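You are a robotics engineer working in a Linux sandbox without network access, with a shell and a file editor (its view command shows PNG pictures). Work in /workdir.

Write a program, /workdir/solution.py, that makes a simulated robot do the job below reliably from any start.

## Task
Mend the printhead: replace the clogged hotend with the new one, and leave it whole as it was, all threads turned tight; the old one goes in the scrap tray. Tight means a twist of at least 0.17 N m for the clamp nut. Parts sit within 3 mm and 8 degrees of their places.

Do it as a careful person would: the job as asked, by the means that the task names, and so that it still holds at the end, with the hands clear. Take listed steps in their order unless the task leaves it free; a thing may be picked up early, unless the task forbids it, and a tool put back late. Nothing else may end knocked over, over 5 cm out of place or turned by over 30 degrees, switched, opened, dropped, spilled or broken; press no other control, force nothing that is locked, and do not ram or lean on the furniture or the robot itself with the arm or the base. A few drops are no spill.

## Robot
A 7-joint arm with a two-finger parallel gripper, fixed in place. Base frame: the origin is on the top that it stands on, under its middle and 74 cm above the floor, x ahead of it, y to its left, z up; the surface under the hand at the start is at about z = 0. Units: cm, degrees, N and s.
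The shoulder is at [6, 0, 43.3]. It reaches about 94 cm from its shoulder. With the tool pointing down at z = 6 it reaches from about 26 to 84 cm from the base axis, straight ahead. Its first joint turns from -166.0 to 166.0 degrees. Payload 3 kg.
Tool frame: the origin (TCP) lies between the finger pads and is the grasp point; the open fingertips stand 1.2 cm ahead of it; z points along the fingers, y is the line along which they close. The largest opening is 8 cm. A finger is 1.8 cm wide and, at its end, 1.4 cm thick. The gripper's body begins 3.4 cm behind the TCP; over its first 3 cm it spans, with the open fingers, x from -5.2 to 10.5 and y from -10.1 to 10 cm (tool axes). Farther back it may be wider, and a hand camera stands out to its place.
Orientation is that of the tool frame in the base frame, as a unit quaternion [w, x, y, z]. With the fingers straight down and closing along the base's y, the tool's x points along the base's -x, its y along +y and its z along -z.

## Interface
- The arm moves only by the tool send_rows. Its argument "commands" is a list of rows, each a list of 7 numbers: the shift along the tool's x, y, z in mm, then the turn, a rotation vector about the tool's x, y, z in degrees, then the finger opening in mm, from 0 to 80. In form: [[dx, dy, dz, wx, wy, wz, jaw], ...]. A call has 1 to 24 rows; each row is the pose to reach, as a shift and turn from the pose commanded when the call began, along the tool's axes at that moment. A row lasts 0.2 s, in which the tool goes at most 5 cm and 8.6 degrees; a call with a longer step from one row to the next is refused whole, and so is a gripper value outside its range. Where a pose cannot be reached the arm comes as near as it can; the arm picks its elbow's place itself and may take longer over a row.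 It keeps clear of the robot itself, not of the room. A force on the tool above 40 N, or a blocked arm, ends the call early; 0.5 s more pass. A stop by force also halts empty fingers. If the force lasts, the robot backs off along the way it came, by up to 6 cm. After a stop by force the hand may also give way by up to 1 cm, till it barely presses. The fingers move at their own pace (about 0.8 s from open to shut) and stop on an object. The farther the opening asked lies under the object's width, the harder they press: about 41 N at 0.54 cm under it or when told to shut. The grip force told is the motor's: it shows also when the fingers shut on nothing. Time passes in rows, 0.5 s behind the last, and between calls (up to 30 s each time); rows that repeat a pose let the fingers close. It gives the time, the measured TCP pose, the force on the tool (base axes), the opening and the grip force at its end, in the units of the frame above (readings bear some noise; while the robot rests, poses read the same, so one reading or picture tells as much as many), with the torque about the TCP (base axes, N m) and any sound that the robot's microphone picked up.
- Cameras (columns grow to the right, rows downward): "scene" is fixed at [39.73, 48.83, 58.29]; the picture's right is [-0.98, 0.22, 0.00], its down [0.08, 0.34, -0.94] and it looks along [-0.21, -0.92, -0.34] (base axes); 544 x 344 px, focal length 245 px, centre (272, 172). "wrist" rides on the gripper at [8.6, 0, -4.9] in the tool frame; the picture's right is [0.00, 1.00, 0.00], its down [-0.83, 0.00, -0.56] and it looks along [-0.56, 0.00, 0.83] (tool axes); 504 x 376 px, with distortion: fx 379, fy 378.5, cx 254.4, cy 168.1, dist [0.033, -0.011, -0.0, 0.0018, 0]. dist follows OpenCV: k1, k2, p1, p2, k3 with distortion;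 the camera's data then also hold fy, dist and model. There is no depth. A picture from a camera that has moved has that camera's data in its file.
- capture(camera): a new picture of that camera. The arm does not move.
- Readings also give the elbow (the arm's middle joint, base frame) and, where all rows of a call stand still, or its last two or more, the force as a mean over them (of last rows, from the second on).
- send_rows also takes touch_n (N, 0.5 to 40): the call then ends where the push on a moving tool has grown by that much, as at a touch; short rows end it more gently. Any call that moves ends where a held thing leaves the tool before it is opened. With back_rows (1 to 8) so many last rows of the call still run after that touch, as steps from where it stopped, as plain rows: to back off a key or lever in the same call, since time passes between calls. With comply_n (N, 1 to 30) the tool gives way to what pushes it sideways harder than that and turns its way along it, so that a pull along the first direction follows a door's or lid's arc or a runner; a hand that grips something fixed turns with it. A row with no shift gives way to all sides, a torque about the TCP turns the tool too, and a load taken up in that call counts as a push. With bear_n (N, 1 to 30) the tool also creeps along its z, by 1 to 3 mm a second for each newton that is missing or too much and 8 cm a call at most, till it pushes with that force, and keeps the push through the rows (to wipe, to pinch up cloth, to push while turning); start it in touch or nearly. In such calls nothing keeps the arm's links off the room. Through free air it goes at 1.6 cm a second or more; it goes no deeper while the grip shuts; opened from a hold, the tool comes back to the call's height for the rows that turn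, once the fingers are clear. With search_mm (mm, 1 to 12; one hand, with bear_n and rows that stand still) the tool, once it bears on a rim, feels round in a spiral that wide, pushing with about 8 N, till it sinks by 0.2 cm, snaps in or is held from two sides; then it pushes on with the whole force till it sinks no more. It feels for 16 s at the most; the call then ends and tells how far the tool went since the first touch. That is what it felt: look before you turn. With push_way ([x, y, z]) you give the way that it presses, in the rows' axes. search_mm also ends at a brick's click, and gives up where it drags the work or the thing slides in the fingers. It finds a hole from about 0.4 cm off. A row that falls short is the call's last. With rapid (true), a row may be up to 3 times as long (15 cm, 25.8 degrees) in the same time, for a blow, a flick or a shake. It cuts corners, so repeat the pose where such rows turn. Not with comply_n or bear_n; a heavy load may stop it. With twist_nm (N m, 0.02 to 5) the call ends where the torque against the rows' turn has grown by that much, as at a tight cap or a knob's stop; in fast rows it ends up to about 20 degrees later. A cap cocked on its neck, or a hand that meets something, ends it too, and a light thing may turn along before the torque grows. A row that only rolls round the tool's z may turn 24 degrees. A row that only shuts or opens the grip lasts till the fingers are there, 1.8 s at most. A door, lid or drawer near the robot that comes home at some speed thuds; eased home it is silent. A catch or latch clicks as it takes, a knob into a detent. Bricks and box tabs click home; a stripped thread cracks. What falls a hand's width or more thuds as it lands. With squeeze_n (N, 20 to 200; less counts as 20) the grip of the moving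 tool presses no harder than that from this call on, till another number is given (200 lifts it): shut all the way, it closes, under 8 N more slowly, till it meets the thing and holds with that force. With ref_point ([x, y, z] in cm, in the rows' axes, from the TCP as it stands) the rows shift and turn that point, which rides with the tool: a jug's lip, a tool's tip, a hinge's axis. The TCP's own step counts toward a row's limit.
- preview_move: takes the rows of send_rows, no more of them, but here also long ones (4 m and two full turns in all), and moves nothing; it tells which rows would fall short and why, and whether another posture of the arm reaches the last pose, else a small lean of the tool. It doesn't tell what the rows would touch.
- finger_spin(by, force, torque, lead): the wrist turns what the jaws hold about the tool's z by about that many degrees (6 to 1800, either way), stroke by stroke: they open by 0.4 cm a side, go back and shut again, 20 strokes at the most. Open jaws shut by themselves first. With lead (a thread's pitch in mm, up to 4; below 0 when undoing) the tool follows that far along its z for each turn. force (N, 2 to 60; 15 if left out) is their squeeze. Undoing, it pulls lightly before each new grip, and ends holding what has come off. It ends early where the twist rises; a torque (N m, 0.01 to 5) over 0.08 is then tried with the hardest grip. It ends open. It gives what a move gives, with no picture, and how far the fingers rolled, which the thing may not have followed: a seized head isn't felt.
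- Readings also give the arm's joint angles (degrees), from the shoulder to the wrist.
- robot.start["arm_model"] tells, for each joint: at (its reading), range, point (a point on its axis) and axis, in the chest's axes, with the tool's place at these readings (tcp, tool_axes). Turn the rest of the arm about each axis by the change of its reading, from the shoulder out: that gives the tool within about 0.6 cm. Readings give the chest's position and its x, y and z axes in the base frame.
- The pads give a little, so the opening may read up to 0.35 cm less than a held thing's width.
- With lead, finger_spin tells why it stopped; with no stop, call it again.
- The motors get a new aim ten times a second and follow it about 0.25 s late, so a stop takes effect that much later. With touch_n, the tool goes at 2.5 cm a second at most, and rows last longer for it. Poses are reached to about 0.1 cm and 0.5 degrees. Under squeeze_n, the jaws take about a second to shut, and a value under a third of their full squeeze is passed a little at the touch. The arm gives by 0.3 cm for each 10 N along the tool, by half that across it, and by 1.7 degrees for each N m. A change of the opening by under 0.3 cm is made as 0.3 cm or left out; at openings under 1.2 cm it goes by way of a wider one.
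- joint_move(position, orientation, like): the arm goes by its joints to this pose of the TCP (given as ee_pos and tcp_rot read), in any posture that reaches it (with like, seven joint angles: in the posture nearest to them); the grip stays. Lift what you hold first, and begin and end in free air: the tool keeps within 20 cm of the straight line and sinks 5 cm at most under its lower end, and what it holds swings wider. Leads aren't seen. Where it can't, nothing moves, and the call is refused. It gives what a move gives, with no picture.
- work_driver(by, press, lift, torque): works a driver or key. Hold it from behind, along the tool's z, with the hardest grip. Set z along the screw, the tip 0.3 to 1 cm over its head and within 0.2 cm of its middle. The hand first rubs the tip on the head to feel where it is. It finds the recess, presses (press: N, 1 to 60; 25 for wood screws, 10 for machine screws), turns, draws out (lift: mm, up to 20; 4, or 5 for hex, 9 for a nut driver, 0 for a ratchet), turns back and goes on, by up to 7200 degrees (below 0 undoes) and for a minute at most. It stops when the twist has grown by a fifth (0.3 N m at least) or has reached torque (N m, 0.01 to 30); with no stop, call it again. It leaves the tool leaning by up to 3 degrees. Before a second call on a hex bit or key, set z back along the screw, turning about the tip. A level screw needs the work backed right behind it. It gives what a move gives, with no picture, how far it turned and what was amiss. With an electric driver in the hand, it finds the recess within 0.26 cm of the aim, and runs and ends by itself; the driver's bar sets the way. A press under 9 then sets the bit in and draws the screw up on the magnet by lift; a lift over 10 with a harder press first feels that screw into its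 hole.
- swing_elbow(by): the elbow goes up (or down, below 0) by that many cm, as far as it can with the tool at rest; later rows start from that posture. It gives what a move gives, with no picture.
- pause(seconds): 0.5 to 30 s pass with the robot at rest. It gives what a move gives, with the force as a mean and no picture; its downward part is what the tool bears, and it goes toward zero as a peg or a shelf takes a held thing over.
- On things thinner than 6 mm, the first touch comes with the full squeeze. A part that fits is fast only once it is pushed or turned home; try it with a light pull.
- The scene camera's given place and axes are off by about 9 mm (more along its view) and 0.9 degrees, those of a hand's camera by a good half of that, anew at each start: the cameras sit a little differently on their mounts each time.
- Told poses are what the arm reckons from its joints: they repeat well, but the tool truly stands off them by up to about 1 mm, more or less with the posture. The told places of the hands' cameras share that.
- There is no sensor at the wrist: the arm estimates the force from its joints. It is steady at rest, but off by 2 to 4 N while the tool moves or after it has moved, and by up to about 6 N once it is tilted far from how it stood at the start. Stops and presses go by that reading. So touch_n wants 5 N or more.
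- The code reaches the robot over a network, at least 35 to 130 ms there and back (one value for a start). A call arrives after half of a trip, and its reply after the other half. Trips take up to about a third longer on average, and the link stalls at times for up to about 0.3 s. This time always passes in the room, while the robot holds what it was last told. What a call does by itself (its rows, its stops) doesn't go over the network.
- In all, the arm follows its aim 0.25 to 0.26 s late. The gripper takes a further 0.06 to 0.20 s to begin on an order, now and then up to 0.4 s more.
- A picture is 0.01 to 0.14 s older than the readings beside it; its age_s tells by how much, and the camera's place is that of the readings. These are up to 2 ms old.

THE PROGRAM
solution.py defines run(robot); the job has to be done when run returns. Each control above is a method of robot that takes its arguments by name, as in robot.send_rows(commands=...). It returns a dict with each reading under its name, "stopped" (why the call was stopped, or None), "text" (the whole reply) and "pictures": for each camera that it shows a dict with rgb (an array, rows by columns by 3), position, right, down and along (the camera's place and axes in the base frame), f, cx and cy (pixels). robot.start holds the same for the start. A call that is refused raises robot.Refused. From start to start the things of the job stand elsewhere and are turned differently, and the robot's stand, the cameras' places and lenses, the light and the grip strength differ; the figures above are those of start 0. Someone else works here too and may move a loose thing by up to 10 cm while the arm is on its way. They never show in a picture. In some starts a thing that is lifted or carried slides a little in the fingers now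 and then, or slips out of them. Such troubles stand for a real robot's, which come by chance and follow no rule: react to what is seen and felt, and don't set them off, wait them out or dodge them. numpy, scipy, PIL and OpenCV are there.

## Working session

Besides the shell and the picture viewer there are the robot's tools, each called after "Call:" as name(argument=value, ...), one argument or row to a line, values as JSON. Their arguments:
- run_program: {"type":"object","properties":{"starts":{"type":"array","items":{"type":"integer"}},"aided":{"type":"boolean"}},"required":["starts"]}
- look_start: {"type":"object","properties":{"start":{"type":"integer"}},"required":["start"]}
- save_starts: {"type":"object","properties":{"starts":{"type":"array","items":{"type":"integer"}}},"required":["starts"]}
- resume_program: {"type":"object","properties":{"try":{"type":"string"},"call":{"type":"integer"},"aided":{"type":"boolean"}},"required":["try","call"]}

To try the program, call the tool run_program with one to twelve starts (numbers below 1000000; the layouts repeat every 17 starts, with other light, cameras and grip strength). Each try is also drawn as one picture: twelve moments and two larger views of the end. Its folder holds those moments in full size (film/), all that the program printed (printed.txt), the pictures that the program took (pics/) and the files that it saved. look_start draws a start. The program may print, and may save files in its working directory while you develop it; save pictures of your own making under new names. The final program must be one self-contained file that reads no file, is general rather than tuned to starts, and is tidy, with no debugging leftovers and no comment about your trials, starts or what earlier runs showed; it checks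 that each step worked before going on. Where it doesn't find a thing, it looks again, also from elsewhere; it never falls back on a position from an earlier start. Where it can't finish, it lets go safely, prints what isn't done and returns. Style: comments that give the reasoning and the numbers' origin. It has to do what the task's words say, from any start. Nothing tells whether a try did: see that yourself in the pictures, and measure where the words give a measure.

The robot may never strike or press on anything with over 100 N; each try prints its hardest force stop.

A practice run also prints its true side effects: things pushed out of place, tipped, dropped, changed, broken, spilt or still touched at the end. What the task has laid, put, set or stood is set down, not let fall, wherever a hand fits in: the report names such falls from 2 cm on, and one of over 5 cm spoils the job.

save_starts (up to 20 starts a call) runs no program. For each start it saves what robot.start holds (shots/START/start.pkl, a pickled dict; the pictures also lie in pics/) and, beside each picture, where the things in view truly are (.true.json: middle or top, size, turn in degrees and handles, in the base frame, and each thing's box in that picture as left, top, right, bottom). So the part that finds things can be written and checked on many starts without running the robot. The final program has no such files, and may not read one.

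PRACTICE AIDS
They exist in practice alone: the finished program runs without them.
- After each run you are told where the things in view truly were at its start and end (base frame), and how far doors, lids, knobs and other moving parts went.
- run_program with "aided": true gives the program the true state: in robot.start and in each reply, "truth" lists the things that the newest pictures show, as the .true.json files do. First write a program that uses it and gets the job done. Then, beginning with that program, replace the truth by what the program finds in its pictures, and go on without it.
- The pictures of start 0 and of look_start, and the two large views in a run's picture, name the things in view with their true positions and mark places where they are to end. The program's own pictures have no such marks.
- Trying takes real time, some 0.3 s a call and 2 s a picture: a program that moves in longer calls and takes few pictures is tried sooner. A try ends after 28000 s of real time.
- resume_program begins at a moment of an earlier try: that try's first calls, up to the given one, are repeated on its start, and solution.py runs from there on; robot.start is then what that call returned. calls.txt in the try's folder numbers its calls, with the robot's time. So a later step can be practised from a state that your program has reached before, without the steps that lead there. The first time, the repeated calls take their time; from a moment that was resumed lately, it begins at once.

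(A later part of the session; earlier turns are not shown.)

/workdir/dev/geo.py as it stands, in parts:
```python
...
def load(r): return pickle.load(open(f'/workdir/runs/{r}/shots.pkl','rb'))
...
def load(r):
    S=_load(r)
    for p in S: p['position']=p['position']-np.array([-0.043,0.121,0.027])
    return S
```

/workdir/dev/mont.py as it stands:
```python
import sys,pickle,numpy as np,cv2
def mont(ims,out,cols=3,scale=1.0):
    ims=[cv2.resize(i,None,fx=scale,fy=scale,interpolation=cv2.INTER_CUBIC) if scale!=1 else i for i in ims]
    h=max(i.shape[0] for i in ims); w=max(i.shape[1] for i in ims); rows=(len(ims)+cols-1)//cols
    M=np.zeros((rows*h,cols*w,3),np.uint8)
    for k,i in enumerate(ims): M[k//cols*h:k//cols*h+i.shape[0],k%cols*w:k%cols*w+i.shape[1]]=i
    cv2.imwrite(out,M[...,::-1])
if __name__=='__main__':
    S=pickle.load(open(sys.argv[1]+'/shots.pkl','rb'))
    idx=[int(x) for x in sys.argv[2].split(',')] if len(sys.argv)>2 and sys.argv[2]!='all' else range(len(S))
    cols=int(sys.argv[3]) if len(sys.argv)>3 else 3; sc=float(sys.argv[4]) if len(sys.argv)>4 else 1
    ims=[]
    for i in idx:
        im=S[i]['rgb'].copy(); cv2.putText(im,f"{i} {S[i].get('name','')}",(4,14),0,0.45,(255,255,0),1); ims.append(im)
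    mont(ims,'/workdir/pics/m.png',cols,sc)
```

```bash
cd /workdir; for s in 27 28 29 31 32; do echo "=== $s"; cut -c1-130 runs/013_start$s/printed.txt | grep -v "^spin\|^    \[\|  over\|  STOP" ; done
```

```text
=== 27
new hotend local [ 16.475588   -10.39446968   0.        ]
    gripped fan cover in tool [0.   0.   1.01] yaw 0.0 tilt 0 open 5.58 36.8 [47.4, 9.2, 5.1] None
    lifted fan cover in tool [-0.02  0.01  1.  ] yaw 0.0 tilt 0 open 5.62 36.9 [47.4, 9.2, 11.0] None
    down fan cover in tool [ 0.02 -0.07  1.  ] yaw -0.0 tilt 0 open 5.62 36.8 [43.2, 33.2, 2.9] None
   left [43.2, 33.2, 2.9] -135.0 0
    off clamp nut in tool [ 0.06 -0.07  0.59] yaw 176.7 tilt 1 open 2.45 28.4 [46.2, 6.6, 7.0] None
    lifted clamp nut in tool [ 0.06 -0.07  0.69] yaw 176.7 tilt 1 open 2.41 36.6 [46.2, 6.6, 8.9] None
    down clamp nut in tool [ 0.09 -0.02  0.68] yaw 176.8 tilt 0 open 2.41 36.3 [54.4, 20.5, 0.7] None
   left [54.4, 20.5, 0.7] 42.0 0
    gripped clamp bar in tool [0.51 0.06 1.11] yaw 0.0 tilt 0 open 1.22 36.9 [48.1, 8.5, 4.6] None
    lifted clamp bar in tool [0.55 0.06 1.08] yaw 0.0 tilt 0 open 1.22 36.5 [48.0, 8.5, 7.9] None
    down clamp bar in tool [ 0.58 -0.03  1.05] yaw -0.2 tilt 0 open 1.22 36.3 [40.0, 20.1, 0.5] None
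   left [40.0, 20.1, 0.5] -135.0 0
    gripped clogged hotend in tool [ 0.32 -0.06  0.88] yaw 90.0 tilt 89 open 2.05 37.6 [46.2, 10.3, 3.3] None
    lifted clogged hotend in tool [ 0.29 -0.02  0.88] yaw 90.0 tilt 89 open 2.05 37.1 [46.1, 10.3, 8.2] None
tray 67.1381568834938 0.0
    down clogged hotend in tool [ 0.24 -0.01  0.9 ] yaw 90.3 tilt 90 open 2.05 36.9 [67.5, 27.5, 1.5] None
   left [67.5, 27.4, 1.5] 114.0 90
    gripped new hotend in tool [ 0.73 -0.09  1.14] yaw 90.0 tilt 90 open 2.05 37.3 [28.3, 4.9, 1.1] None
    lifted new hotend in tool [ 0.7  -0.09  1.09] yaw 90.0 tilt 90 open 2.05 37.0 [28.3, 4.9, 8.2] None
    down new hotend in tool [ 0.66 -0.02  1.18] yaw 89.8 tilt 90 open 2.05 37.1 [46.2, 10.4, 3.3] None
   left [46.2, 10.3, 3.3] -135.0 90
    gripped clamp bar in tool [ 0.37 -0.    1.04] yaw 0.0 tilt 0 open 1.22 37.2 [40.0, 20.1, 0.5] None
    lifted clamp bar in tool [0.33 0.01 1.01] yaw 0.0 tilt 0 open 1.22 37.1 [40.0, 20.1, 8.0] None
    down clamp bar in tool [0.4  0.05 1.  ] yaw 0.1 tilt 1 open 1.22 36.9 [48.1, 8.5, 5.7] None
   left [48.1, 8.5, 4.6] -135.0 0
    gripped clamp nut in tool [ 0.02 -0.04  0.92] yaw 177.0 tilt 0 open 2.41 37.4 [54.4, 20.5, 0.7] None
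    lifted clamp nut in tool [0.06 0.02 0.95] yaw 177.0 tilt 0 open 2.41 36.8 [54.3, 20.5, 8.1] None
    down clamp nut in tool [0.01 0.1  0.96] yaw 177.1 tilt 0 open 2.41 36.9 [46.2, 6.7, 6.4] None
    gripped fan cover in tool [ 0.06 -0.02  1.09] yaw 0.0 tilt 0 open 5.62 36.9 [43.2, 33.2, 2.9] None
    lifted fan cover in tool [0.02 0.01 1.07] yaw 0.0 tilt 0 open 5.62 37.5 [43.2, 33.2, 11.0] None
    down fan cover in tool [0.06 0.03 1.07] yaw -0.0 tilt 0 open 5.62 37.2 [47.4, 9.2, 5.2] None
push [-6.6, -1.1, 22.9] snap
   left [47.4, 9.2, 5.1] -135.0 0
=== 28
Traceback (most recent call last):
  File "solution.py", line 95, in run
    a.move(np.r_[a.p[:2],38])
    ~~~~~~^^^^^^^^^^^^^^^^^^^
  File "solution.py", line 39, in move
    o=s.r.send_rows(commands=rows,**kw)
Refused: 80.1 is not a number from 0 to 80
=== 29
new hotend local [14.35426766 -5.86898628  0.        ]
    gripped fan cover in tool [-0.01  0.03  0.97] yaw 0.0 tilt 0 open 5.57 44.0 [9.2, -47.4, 5.1] None
    lifted fan cover in tool [-0.02  0.01  0.96] yaw 0.0 tilt 0 open 5.6 43.7 [9.2, -47.4, 11.0] None
    down fan cover in tool [0.02 0.06 0.96] yaw 0.0 tilt 0 open 5.6 44.1 [33.3, -43.1, 2.9] None
   left [33.3, -43.1, 2.9] 135.0 0
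    off clamp nut in tool [-0.01 -0.06  0.69] yaw 167.2 tilt 0 open 2.37 26.6 [6.7, -46.2, 6.9] None
    lifted clamp nut in tool [ 0.03 -0.03  0.67] yaw 167.2 tilt 1 open 2.34 43.1 [6.7, -46.2, 9.0] None
    down clamp nut in tool [-0.06 -0.04  0.76] yaw 167.2 tilt 1 open 2.34 43.1 [20.5, -54.5, 0.7] None
   left [20.5, -54.5, 0.7] -58.0 0
    gripped clamp bar in tool [ 0.6  -0.01  1.04] yaw 0.0 tilt 0 open 1.22 43.8 [8.4, -48.1, 4.6] None
    lifted clamp bar in tool [ 0.58 -0.    1.02] yaw 0.0 tilt 0 open 1.22 44.0 [8.4, -48.1, 7.9] None
    down clamp bar in tool [ 0.62 -0.01  0.99] yaw -0.4 tilt 0 open 1.22 44.0 [20.0, -39.9, 0.5] None
   left [20.0, -39.9, 0.5] 135.0 0
    gripped clogged hotend in tool [0.41 0.   0.75] yaw 90.0 tilt 90 open 2.05 43.8 [10.4, -46.2, 3.3] None
    lifted clogged hotend in tool [0.42 0.04 0.74] yaw 90.0 tilt 90 open 2.05 44.1 [10.4, -46.2, 8.2] None
tray 70.59958791092158 0.0
    down clogged hotend in tool [ 0.42 -0.08  0.93] yaw 90.3 tilt 91 open 2.05 44.3 [27.7, -67.7, 1.7] None
   left [27.8, -67.6, 1.5] 18.0 90
    gripped new hotend in tool [ 0.3  -0.01  0.79] yaw 90.0 tilt 90 open 2.05 44.2 [3.2, -33.0, 1.1] None
    lifted new hotend in tool [0.24 0.01 0.79] yaw 90.0 tilt 90 open 2.05 44.0 [3.1, -33.1, 8.2] None
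    down new hotend in tool [0.26 0.04 0.79] yaw 90.0 tilt 90 open 2.05 44.0 [10.3, -46.3, 4.4] None
   left [10.1, -46.2, 3.9] 140.0 104
    gripped clamp bar in tool [0.51 0.01 0.95] yaw 0.0 tilt 0 open 1.22 44.0 [20.0, -39.9, 0.5] None
    lifted clamp bar in tool [ 0.49 -0.    0.93] yaw 0.0 tilt 0 open 1.22 43.5 [20.0, -39.9, 8.1] None
    down clamp bar in tool [0.49 0.05 0.95] yaw 0.3 tilt 0 open 1.22 43.2 [8.5, -48.1, 5.8] None
   left [8.5, -48.1, 5.6] 136.0 9
    gripped clamp nut in tool [0.05 0.04 0.85] yaw 167.0 tilt 0 open 2.34 43.6 [20.5, -54.4, 0.7] None
    lifted clamp nut in tool [-0.01  0.04  0.83] yaw 167.0 tilt 0 open 2.34 43.9 [20.6, -54.4, 8.2] None
    down clamp nut in tool [0.03 0.08 0.91] yaw 166.9 tilt 0 open 2.34 44.2 [6.7, -46.2, 6.4] None
    gripped fan cover in tool [ 0.03 -0.01  0.98] yaw 0.0 tilt 0 open 5.6 43.7 [33.3, -43.1, 2.9] None
    lifted fan cover in tool [ 0.04 -0.01  0.97] yaw 0.0 tilt 0 open 5.6 44.4 [33.3, -43.1, 11.0] None
    down fan cover in tool [-0.05 -0.    1.01] yaw 0.2 tilt 0 open 5.6 44.0 [9.2, -47.4, 5.2] None
push [-1.0, 7.6, 24.0] snap
   left [9.2, -47.4, 5.1] 135.0 0
=== 31
new hotend local [  7.7 -14.9   0. ]
    gripped fan cover in tool [-0.04 -0.01  0.99] yaw 0.0 tilt 0 open 5.59 35.1 [32.0, 50.0, 5.1] None
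    lifted fan cover in tool [-0.03 -0.05  1.02] yaw 0.0 tilt 0 open 5.6 34.8 [32.0, 50.0, 11.0] None
    down fan cover in tool [0.02 0.02 1.01] yaw 0.0 tilt 0 open 5.6 34.7 [12.0, 64.0, 2.9] None
   left [12.0, 64.0, 2.9] -90.0 0
    off clamp nut in tool [ 0.01 -0.01  0.91] yaw 177.1 tilt 1 open 2.41 27.0 [33.0, 47.4, 6.9] None
    lifted clamp nut in tool [-0.03  0.04  0.96] yaw 177.1 tilt 0 open 2.4 35.1 [33.0, 47.4, 8.9] None
    down clamp nut in tool [0.03 0.03 0.94] yaw 176.6 tilt 1 open 2.4 34.6 [28.9, 63.0, 0.7] None
   left [29.0, 63.0, 0.7] 87.0 0
    gripped clamp bar in tool [ 0.47 -0.02  1.05] yaw 0.0 tilt 0 open 1.24 34.9 [33.0, 50.0, 4.6] None
    lifted clamp bar in tool [0.49 0.07 1.  ] yaw 0.0 tilt 0 open 1.24 34.9 [32.9, 50.0, 8.0] None
    down clamp bar in tool [ 0.45 -0.08  1.02] yaw 0.2 tilt 0 open 1.24 35.5 [19.0, 52.6, 0.5] None
   left [19.0, 52.6, 0.5] -90.0 0
    gripped clogged hotend in tool [0.42 0.01 0.86] yaw 90.0 tilt 90 open 2.06 35.2 [30.4, 50.0, 3.3] None
    lifted clogged hotend in tool [ 0.5  -0.05  0.86] yaw 90.0 tilt 90 open 2.06 35.2 [30.3, 49.9, 8.2] None
tray 81.61527307120105 18.953600756642302
    down clogged hotend in tool [0.49 0.02 0.85] yaw 89.5 tilt 71 open 2.06 35.2 [33.6, 77.6, 2.2] None
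   left [33.7, 77.4, 1.5] 164.0 90
    gripped new hotend in tool [0.47 0.   0.68] yaw 90.0 tilt 90 open 2.06 35.0 [17.1, 42.3, 1.1] None
    lifted new hotend in tool [ 0.42 -0.01  0.64] yaw 90.0 tilt 90 open 2.06 34.7 [17.1, 42.3, 8.2] None
    down new hotend in tool [ 0.43 -0.04  0.68] yaw 90.2 tilt 90 open 2.06 35.2 [30.4, 50.0, 3.3] None
   left [30.4, 50.0, 3.3] -90.0 90
    gripped clamp bar in tool [ 0.47 -0.03  0.95] yaw 0.0 tilt 0 open 1.24 34.4 [19.0, 52.6, 0.5] None
    lifted clamp bar in tool [0.47 0.02 0.88] yaw 0.0 tilt 0 open 1.24 34.9 [18.9, 52.5, 8.0] None
    down clamp bar in tool [ 0.51 -0.03  0.92] yaw -0.2 tilt 0 open 1.24 34.8 [33.0, 50.0, 4.9] None
   left [33.0, 50.0, 4.8] -90.0 7
    gripped clamp nut in tool [-0.04  0.03  0.86] yaw 177.0 tilt 1 open 2.41 35.2 [29.0, 63.0, 0.7] None
    lifted clamp nut in tool [-0.04  0.    0.9 ] yaw 177.0 tilt 1 open 2.41 34.7 [29.0, 63.0, 8.1] None
    down clamp nut in tool [-0.1  -0.    0.91] yaw 177.3 tilt 0 open 2.41 34.9 [33.0, 47.4, 6.4] None
    gripped fan cover in tool [-0.1   0.01  0.99] yaw 0.0 tilt 0 open 5.6 35.0 [11.9, 64.0, 2.9] None
    lifted fan cover in tool [-0.17 -0.03  0.94] yaw 0.0 tilt 0 open 5.6 34.2 [12.0, 64.1, 11.0] None
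    down fan cover in tool [-0.15  0.02  0.97] yaw -0.1 tilt 0 open 5.6 35.4 [32.0, 50.1, 5.6] None
push [-2.5, -14.6, 18.5] None
   left [32.0, 50.0, 5.2] -90.0 0
=== 32
new hotend local [17.6 -4.2  0. ]
    gripped fan cover in tool [0.02 0.03 0.98] yaw 0.0 tilt 0 open 5.58 45.3 [40.0, -27.0, 5.1] None
    lifted fan cover in tool [ 0.05 -0.04  0.97] yaw 0.0 tilt 0 open 5.61 45.2 [39.9, -26.9, 11.0] None
    down fan cover in tool [ 0.08 -0.02  0.95] yaw 0.1 tilt 0 open 5.61 45.3 [54.0, -7.0, 2.9] None
   left [54.0, -6.9, 2.9] 180.0 0
    off clamp nut in tool [0.01 0.03 0.72] yaw 166.6 tilt 0 open 2.36 25.4 [37.4, -28.0, 6.9] None
    lifted clamp nut in tool [0.03 0.04 0.8 ] yaw 166.6 tilt 1 open 2.36 43.6 [37.4, -28.0, 8.9] None
    down clamp nut in tool [0.02 0.03 0.77] yaw 166.0 tilt 1 open 2.36 44.1 [53.0, -24.0, 0.7] None
   left [53.0, -24.0, 0.7] -14.0 0
    gripped clamp bar in tool [ 0.54 -0.02  1.01] yaw 0.0 tilt 0 open 1.21 44.7 [40.0, -28.0, 4.6] None
    lifted clamp bar in tool [ 0.56 -0.04  0.99] yaw 0.0 tilt 0 open 1.21 44.9 [39.9, -28.0, 8.0] None
    down clamp bar in tool [0.51 0.04 1.  ] yaw -0.0 tilt 0 open 1.21 44.9 [42.5, -13.9, 0.5] None
   left [42.5, -13.9, 0.5] -180.0 0
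    gripped clogged hotend in tool [ 0.42 -0.01  0.86] yaw 90.0 tilt 90 open 2.05 45.2 [40.0, -25.3, 3.3] None
    lifted clogged hotend in tool [ 0.4  -0.02  0.81] yaw 90.0 tilt 90 open 2.05 45.7 [39.9, -25.3, 8.2] None
tray 67.1541635375988 0.0
    down clogged hotend in tool [ 0.39 -0.03  0.87] yaw 90.0 tilt 90 open 2.05 44.8 [67.4, -28.2, 1.5] None
   left [67.4, -28.2, 1.5] 65.0 90
MOVED LATE new hotend [ 22.4 -22.8   0. ] [ 28.9 -17.4   0. ]
    gripped new hotend in tool [ 0.72 -0.05  0.78] yaw 90.0 tilt 90 open 2.05 45.0 [28.8, -17.3, 1.1] None
    lifted new hotend in tool [0.71 0.   0.77] yaw 90.0 tilt 90 open 2.05 45.1 [28.8, -17.3, 8.3] None
    down new hotend in tool [0.68 0.03 0.85] yaw 89.7 tilt 90 open 2.05 45.1 [40.0, -25.3, 4.3] None
   left [40.0, -25.4, 3.3] -180.0 90
    gripped clamp bar in tool [ 0.42 -0.02  1.04] yaw 0.0 tilt 0 open 1.21 44.7 [42.5, -13.9, 0.5] None
    lifted clamp bar in tool [ 0.37 -0.03  1.03] yaw 0.0 tilt 0 open 1.21 44.2 [42.5, -13.9, 8.0] None
    down clamp bar in tool [0.46 0.06 1.04] yaw 0.2 tilt 0 open 1.21 45.1 [40.0, -28.0, 4.6] None
   left [40.0, -28.0, 4.6] 180.0 0
    gripped clamp nut in tool [-0.06 -0.03  0.83] yaw 166.0 tilt 0 open 2.36 45.2 [53.0, -23.9, 0.7] None
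    lifted clamp nut in tool [-0.03  0.    0.81] yaw 166.0 tilt 0 open 2.36 44.8 [53.0, -23.9, 8.2] None
    down clamp nut in tool [-0.02  0.02  0.9 ] yaw 165.8 tilt 0 open 2.36 44.7 [37.4, -28.0, 6.4] None
    gripped fan cover in tool [ 0.08 -0.05  1.04] yaw 0.0 tilt 0 open 5.61 44.7 [54.0, -7.0, 2.9] None
    lifted fan cover in tool [ 0.02 -0.03  1.  ] yaw 0.0 tilt 0 open 5.61 45.2 [54.0, -7.0, 11.0] None
    down fan cover in tool [0.06 0.01 1.08] yaw 0.3 tilt 0 open 5.61 44.7 [40.0, -27.0, 5.2] None
push [-4.8, 0.5, 20.9] snap
   left [40.0, -27.0, 5.1] 180.0 0
```

```bash
cd /workdir; python3 dev/mont.py runs/013_start20 0,1,2,3,4,5,6,7,8,9,10,11,12,13,14,15,16,17,18,19 5 0.75; python3 -c "
import pickle
S=pickle.load(open('runs/013_start20/shots.pkl','rb'))
print([(i,p['name']) for i,p in enumerate(S)])
print(S[0].keys()); print(S[0]['truth'])"; nproc; python3 -c "import cv2,scipy,numpy;print(cv2.__version__,scipy.__version__,numpy.__version__)"
```

```text
[(0, 'overview'), (1, 'cal'), (2, 'cal'), (3, 'cal'), (4, 'cal'), (5, 'pre fan cover'), (6, 'near fan cover'), (7, 'gripped'), (8, 'lifted'), (9, 'over'), (10, 'down'), (11, 'left fan cover'), (12, 'open'), (13, 'off'), (14, 'lifted'), (15, 'over'), (16, 'down'), (17, 'left clamp nut'), (18, 'open'), (19, 'pre clamp bar'), (20, 'near clamp bar'), (21, 'gripped'), (22, 'lifted'), (23, 'over'), (24, 'down'), (25, 'left clamp bar'), (26, 'pre clogged hotend'), (27, 'near clogged hotend'), (28, 'gripped'), (29, 'lifted'), (30, 'tray'), (31, 'over'), (32, 'down'), (33, 'left clogged hotend'), (34, 'pre new hotend'), (35, 'near new hotend'), (36, 'gripped'), (37, 'lifted'), (38, 'over'), (39, 'down'), (40, 'left new hotend'), (41, 'pre clamp bar'), (42, 'near clamp bar'), (43, 'gripped'), (44, 'lifted'), (45, 'over'),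 (46, 'down'), (47, 'left clamp bar'), (48, 'pre clamp nut'), (49, 'near clamp nut'), (50, 'gripped'), (51, 'lifted'), (52, 'over'), (53, 'down'), (54, 'spun'), (55, 'spun'), (56, 'spun'), (57, 'done'), (58, 'pre fan cover'), (59, 'near fan cover'), (60, 'gripped'), (61, 'lifted'), (62, 'over'), (63, 'down'), (64, 'left fan cover')]
dict_keys(['position', 'right', 'down', 'along', 'f', 'cx', 'cy', 'fy', 'dist', 'model', 'age_s', 'rgb', 'name', 'truth', 'ee_pos', 'tcp_rot', 'opening', 'joints'])
[{'name': 'new hotend', 'centre': [50.1, 10.0, 1.1], 'size': [2.2, 2.2, 6.7], 'yaw': -108.0, 'tilt': 90, 'foot_top_z': [0.0, 2.2]}, {'name': 'fan cover', 'centre': [61.5, 16.3, 5.1], 'size': [9.2, 5.6, 5.8], 'yaw': -135.0, 'tilt': 0, 'foot_top_z': [2.2, 8.0]}, {'name': 'clogged hotend', 'centre': [60.3, 17.4, 3.3], 'size': [2.2, 2.2, 6.7], 'yaw': -135.0, 'tilt': 90, 'foot_top_z': [2.2, 4.4]}, {'name': 'scrap tray', 'top': [83.4, 35.4, 0.4], 'size': [11.6, 10.6], 'yaw': -135.0}, {'name': 'printhead leaflet', 'centre': [73.3, -10.5, 13.3], 'size': [42.0, 19.3, 26.5], 'yaw': -137.0, 'tilt': 0, 'foot_top_z': [0.0, 26.5]}]
2
4.12.0 1.16.1 2.3.5
```

View /workdir/pics/m.png

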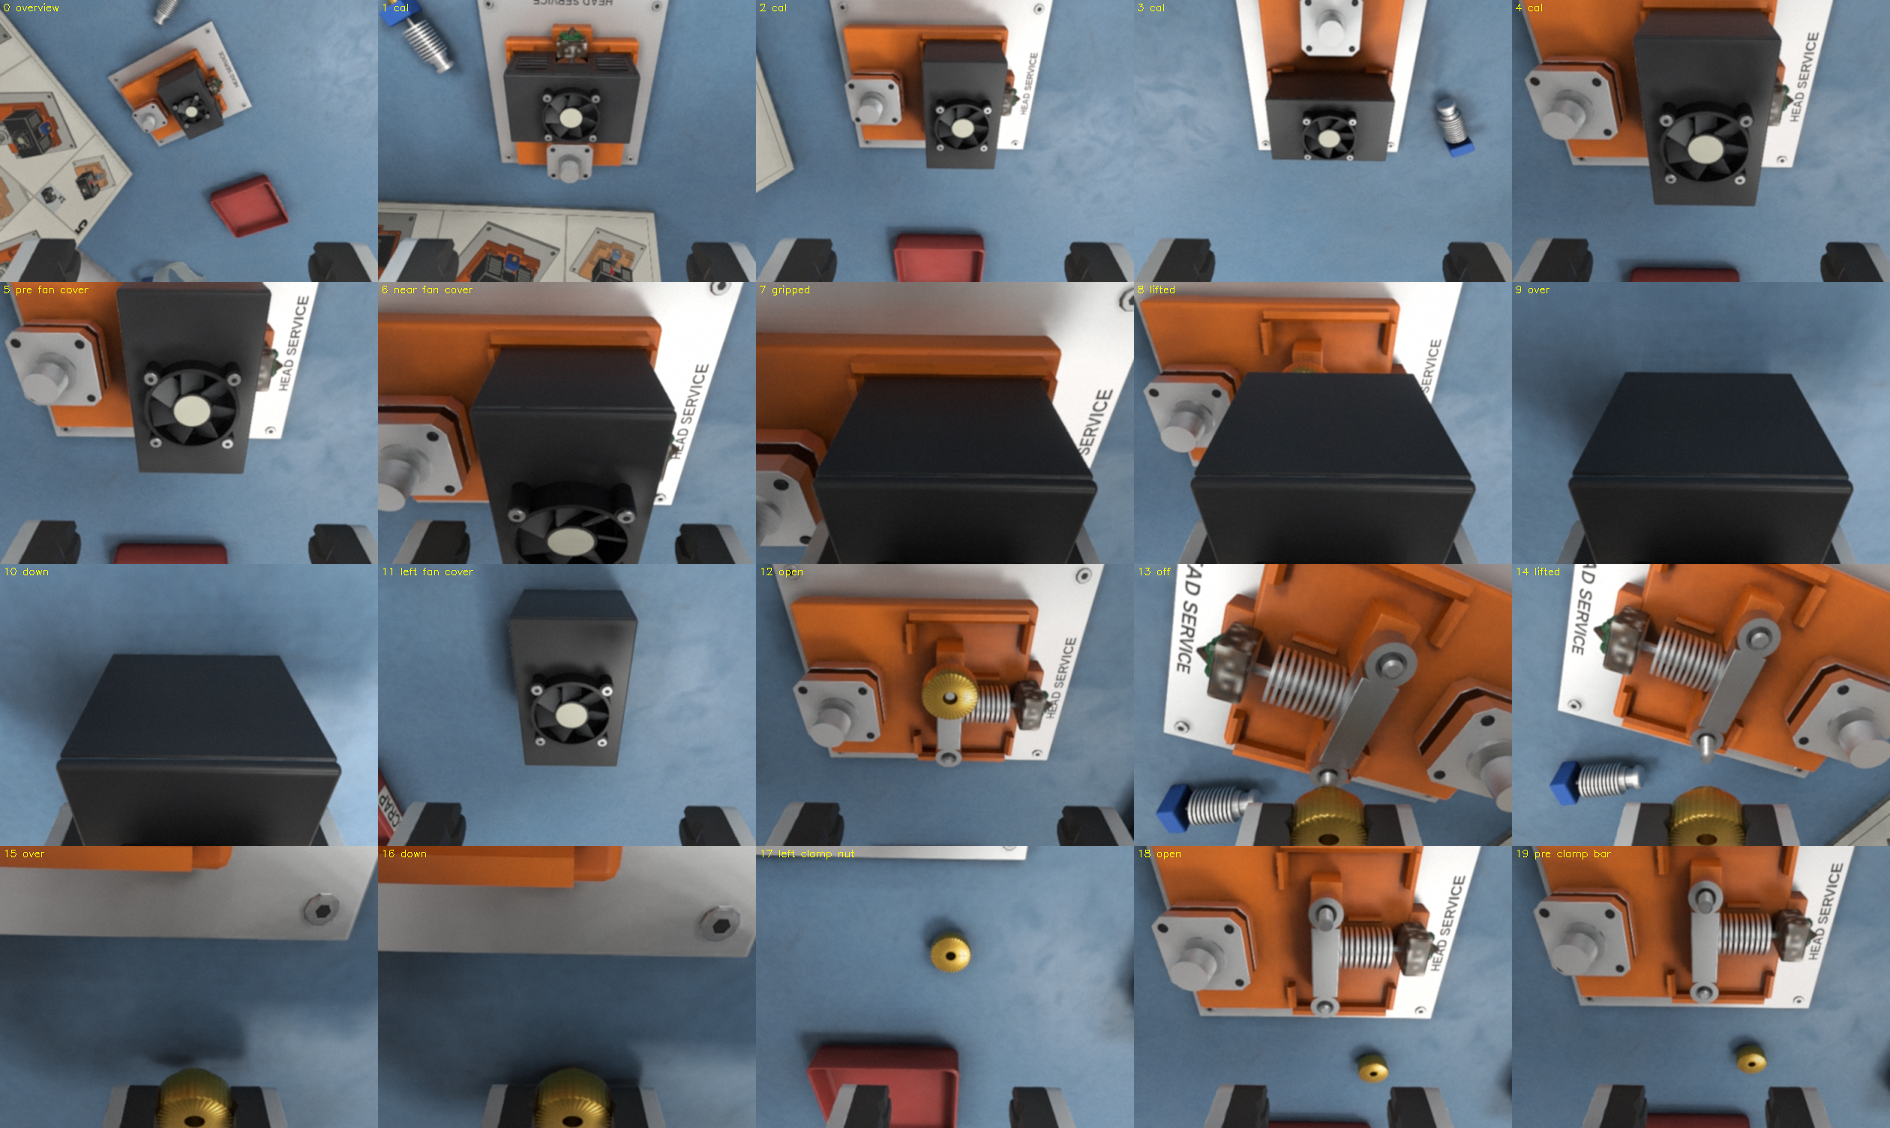

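```bash
cd /workdir; python3 dev/mont.py runs/013_start20 20,21,22,23,25,27,28,29,30,31,33,34,35,36,38,39,40,41,45,46,47,52,53,57,62 5 0.75
```

```text
(no output)
```

View /workdir/pics/m.png

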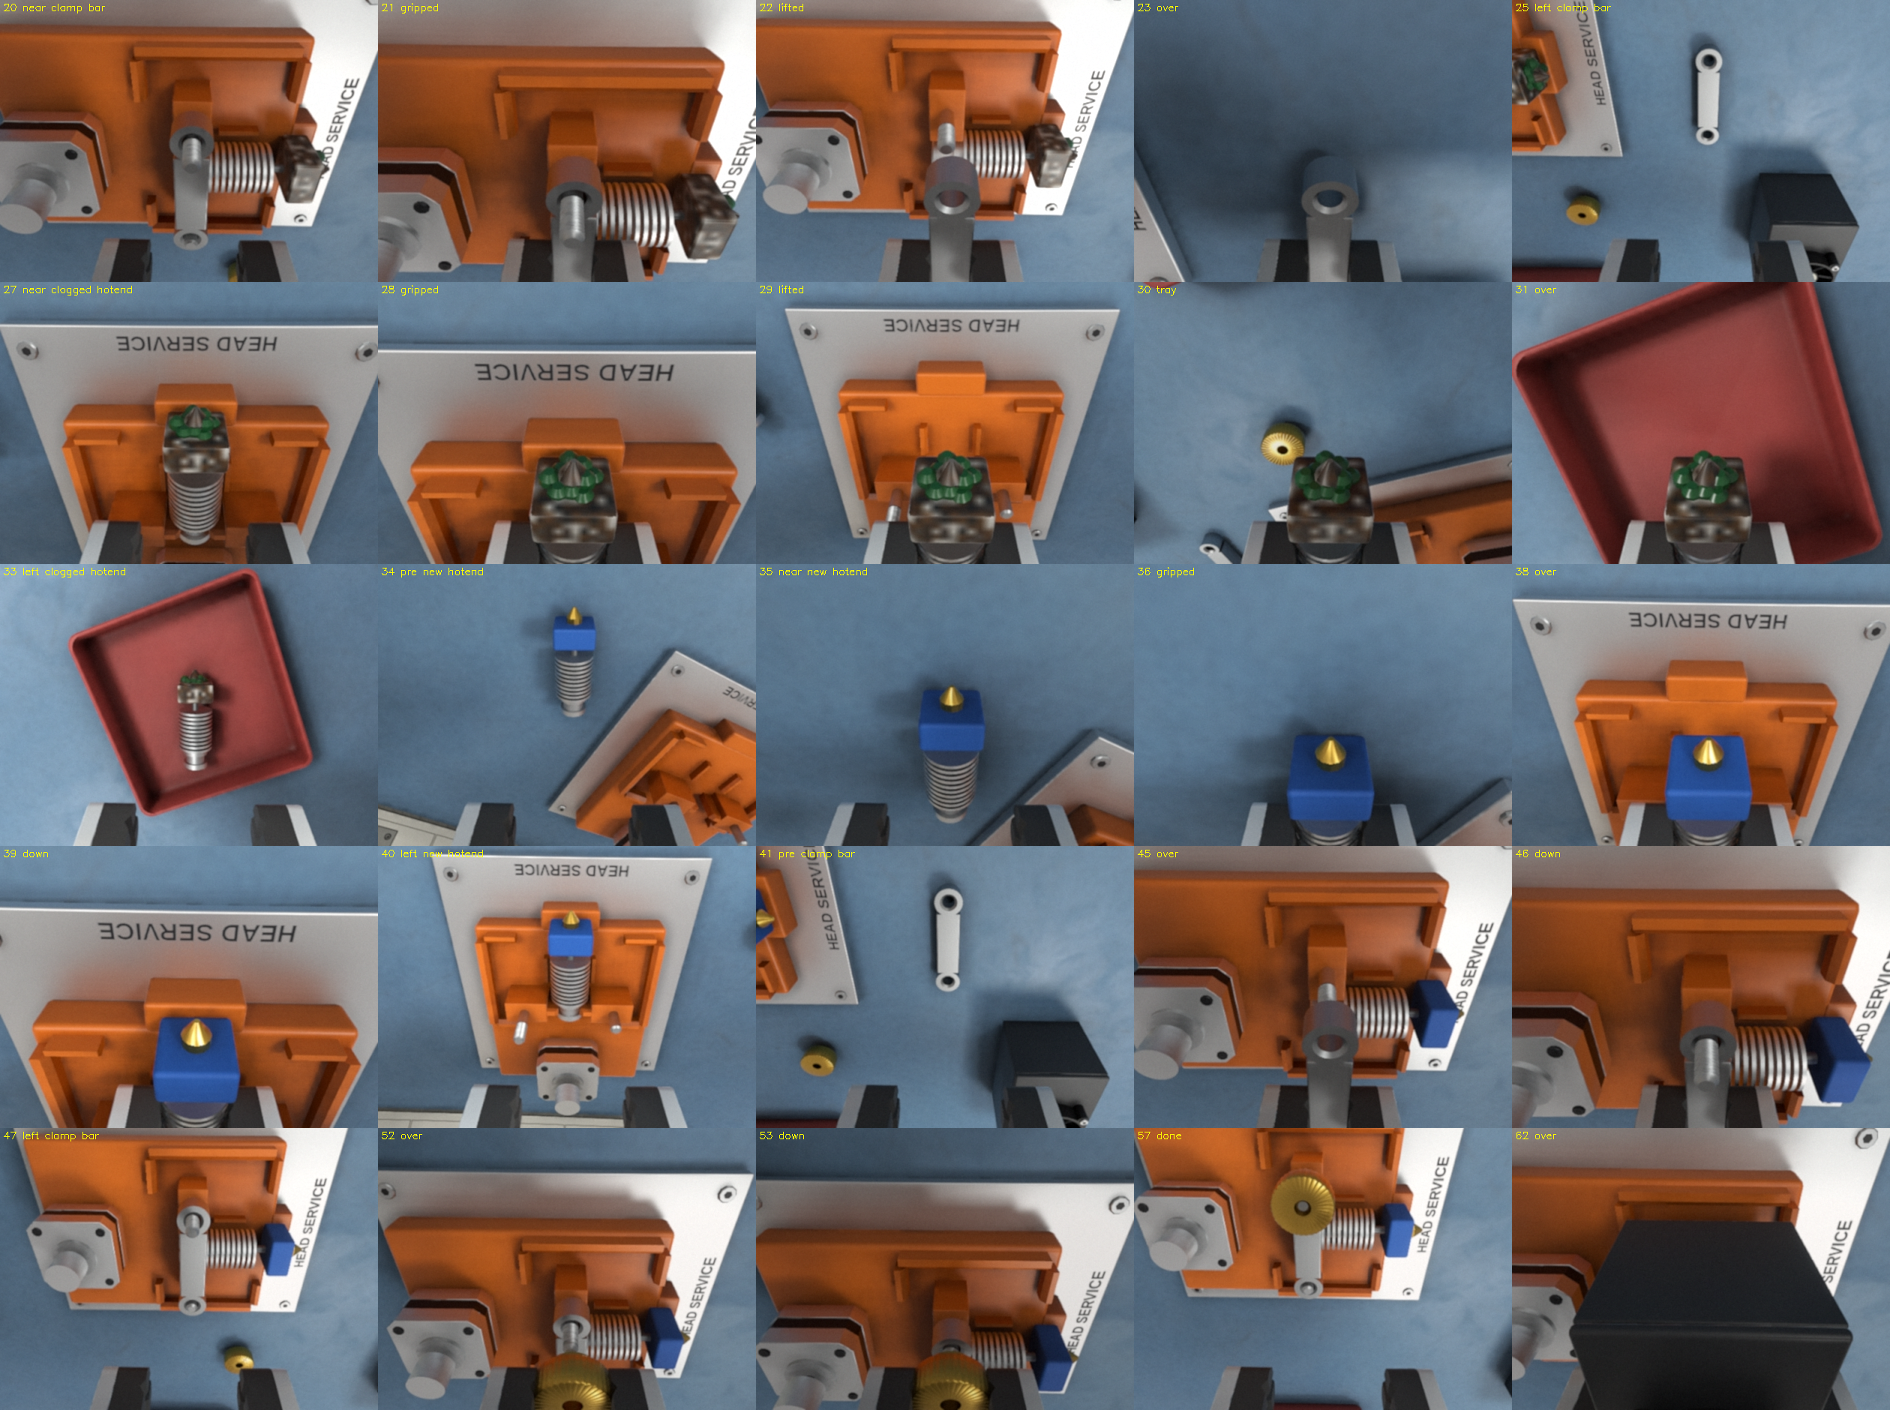

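```bash
cd /workdir; grep -n -B3 -A1 "gripped new hotend" runs/013_start27/printed.txt runs/013_start19/printed.txt | cut -c1-220; python3 - <<'E'
import pickle,numpy as np
from scipy.spatial.transform import Rotation as Rot
np.set_printoptions(precision=3,suppress=True,linewidth=200)
for s in range(17):
    d=pickle.load(open(f'shots/{s}/start.pkl','rb')); p=d['pictures']['scene']
    print(s,p['rgb'].shape,round(p['f']),p.get('dist'),p.get('model'),d['pictures']['wrist'].get('model'),d['ee_pos'])
print([k for k in d])
M=np.array([[0,-0.8272,-0.562],[1,0,0],[0,-0.562,0.8272]])
S=pickle.load(open('runs/013_start20/shots.pkl','rb'))
o=[];r=[]
for p in S:
    q=p['tcp_rot']; R=Rot.from_quat([*q[1:],q[0]]).as_matrix(); C=np.column_stack([p['right'],p['down'],p['along']])
    o.append(p['position']-p['ee_pos']-R@[8.6,0,-4.83]); r.append(Rot.from_matrix(R.T@C@M.T).as_rotvec(degrees=True))
print(np.median(o,0),np.std(o,0),np.median(r,0),np.std(r,0)); print(np.array(o)[:14]); print(S[3]['position'],S[3]['right'],S[3]['tcp_rot'])
E
```

```text
runs/013_start27/printed.txt-28-   STOP 268.2 [67.28, 27.4, 2.4] [1.5, -0.6, 0.0] stopped in row 3: the force on the tool changed by as much as was asked; the commanded pose now lies on the row's line, as far along as th
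runs/013_start27/printed.txt-29-    down clogged hotend in tool [ 0.24 -0.01  0.9 ] yaw 90.3 tilt 90 open 2.05 36.9 [67.5, 27.5, 1.5] None
runs/013_start27/printed.txt-30-   left [67.5, 27.4, 1.5] 114.0 90
runs/013_start27/printed.txt:31:    gripped new hotend in tool [ 0.73 -0.09  1.14] yaw 90.0 tilt 90 open 2.05 37.3 [28.3, 4.9, 1.1] None
runs/013_start27/printed.txt-32-    lifted new hotend in tool [ 0.7  -0.09  1.09] yaw 90.0 tilt 90 open 2.05 37.0 [28.3, 4.9, 8.2] None
--
runs/013_start19/printed.txt-28-   STOP 269.4 [60.67, 54.97, 2.53] [-1.5, -1.2, 0.0] stopped in row 20: the force on the tool changed by as much as was asked; the commanded pose now lies on the row's line, as far along a
runs/013_start19/printed.txt-29-    down clogged hotend in tool [0.47 0.   0.82] yaw 90.2 tilt 80 open 2.04 42.6 [61.1, 55.4, 1.8] None
runs/013_start19/printed.txt-30-   left [61.2, 55.2, 1.5] 137.0 90
runs/013_start19/printed.txt:31:    gripped new hotend in tool [ 0.56 -0.06  0.8 ] yaw 90.0 tilt 90 open 2.04 43.8 [25.2, 31.3, 1.1] None
runs/013_start19/printed.txt-32-    lifted new hotend in tool [0.57 0.   0.79] yaw 90.0 tilt 90 open 2.04 43.5 [25.2, 31.3, 8.2] None
0 (344, 544, 3) 245 None None radial [20.3, -40.95, 34.12]
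1 (344, 544, 3) 273 None None radial [44.85, 18.45, 27.87]
2 (344, 544, 3) 271 None None radial [24.75, 47.29, 30.59]
3 (344, 544, 3) 235 None None radial [46.52, -13.5, 29.6]
4 (344, 544, 3) 215 None None radial [0.93, 44.08, 30.92]
5 (344, 544, 3) 246 None None radial [47.06, 5.87, 32.52]
6 (344, 544, 3) 220 None None radial [47.43, 10.18, 33.61]
7 (344, 544, 3) 206 None None radial [38.32, 29.75, 26.46]
8 (344, 544, 3) 188 None None radial [38.76, -22.15, 34.1]
9 (344, 544, 3) 252 None None radial [50.8, 8.39, 36.74]
10 (344, 544, 3) 255 None None radial [52.49, -5.71, 34.5]
11 (344, 544, 3) 223 None None radial [4.74, -48.5, 34.41]
12 (344, 544, 3) 229 None None radial [32.82, -34.7, 35.92]
13 (344, 544, 3) 236 None None radial [47.75, 8.34, 28.04]
14 (344, 544, 3) 246 None None radial [16.62, 53.01, 30.31]
15 (344, 544, 3) 262 None None radial [39.9, -35.7, 34.55]
16 (344, 544, 3) 255 None None radial [41.48, 12.73, 28.64]
['stopped', 'text', 't', 'ee_pos', 'tcp_rot', 'contact_force', 'moment', 'opening', 'finger_force', 'joint angles', 'elbow', 'chest position', 'chest axes', 'pictures', 'arm_model']
[-0.113  0.006  0.037] [0.022 0.018 0.019] [ 0.074 -0.076 -0.016] [0.086 0.072 0.045]
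[[-0.132  0.012  0.065]
 [-0.124 -0.023  0.024]
 [-0.116 -0.002  0.062]
 [-0.132 -0.037  0.044]
 [-0.124 -0.008  0.037]
 [-0.106  0.013  0.057]
 [-0.136 -0.027  0.007]
 [-0.146  0.033  0.037]
 [-0.126 -0.027  0.007]
 [-0.123 -0.002  0.036]
 [-0.118  0.03   0.038]
 [-0.078  0.04   0.038]
 [-0.107  0.029  0.032]
 [-0.114 -0.005  0.072]]
[69.86  7.82 24.83] [-0.707 -0.708 -0.002] [-0.001, 0.924, -0.382, -0.003]
```

```bash
cd /workdir; python3 - <<'E'
import pickle,sys
sys.path.insert(0,'dev')
from mont import mont
ims=[pickle.load(open(f'runs/013_start{s}/shots.pkl','rb'))[0]['rgb'] for s in (18,19,20,21,27,29,31,32)]
mont(ims,'pics/m.png',4,0.9)
E
cat shots/3/pics/*scene*.true.json | head -60; ls shots/3 shots/3/pics
```

```text
{"time_s": 0.0, "things": [{"name": "new hotend", "centre": [50.1, 10.0, 1.1], "size": [2.2, 2.2, 6.7], "yaw": -108.0, "tilt": 90, "foot_top_z": [0.0, 2.2], "box": [337, 184, 350, 198]}, {"name": "fan cover", "centre": [61.5, 16.3, 5.1], "size": [9.2, 5.6, 5.8], "yaw": -135.0, "tilt": 0, "foot_top_z": [2.2, 8.0], "box": [298, 162, 325, 183]}, {"name": "clogged hotend", "centre": [60.3, 17.4, 3.3], "size": [2.2, 2.2, 6.7], "yaw": -135.0, "tilt": 90, "foot_top_z": [2.2, 4.4], "box": [307, 177, 314, 185]}, {"name": "scrap tray", "top": [83.4, 35.4, 0.4], "size": [11.6, 10.6], "yaw": -135.0}, {"name": "printhead leaflet", "centre": [73.3, -10.5, 13.3], "size": [42.0, 19.3, 26.5], "yaw": -137.0, "tilt": 0, "foot_top_z": [0.0, 26.5], "box": [293, 87, 404, 169]}, {"name": "test cube", "centre": [57.3, -36.1, 1.3], "size": [2.5, 2.5, 2.5], "yaw": -115.0, "tilt": 0, "foot_top_z": [0.0, 2.5], "box": [402, 146, 411, 153]}, {"name": "test cube", "centre": [50.9, -38.2, 1.3], "size": [2.5, 2.5, 2.5], "yaw": -70.0, "tilt": 0, "foot_top_z": [0.0, 2.5], "box":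 [417, 150, 426, 159]}, {"name": "printed pot", "centre": [46.7, -48.1, 3.5], "size": [8.0, 8.0, 7.0], "yaw": -135.0, "tilt": 0, "foot_top_z": [0.0, 7.0], "box": [435, 138, 460, 159]}]}shots/3:
pics
start.pkl

shots/3/pics:
000_scene.json
000_scene.png
000_scene.true.json
000_wrist.json
000_wrist.png
000_wrist.true.json
```

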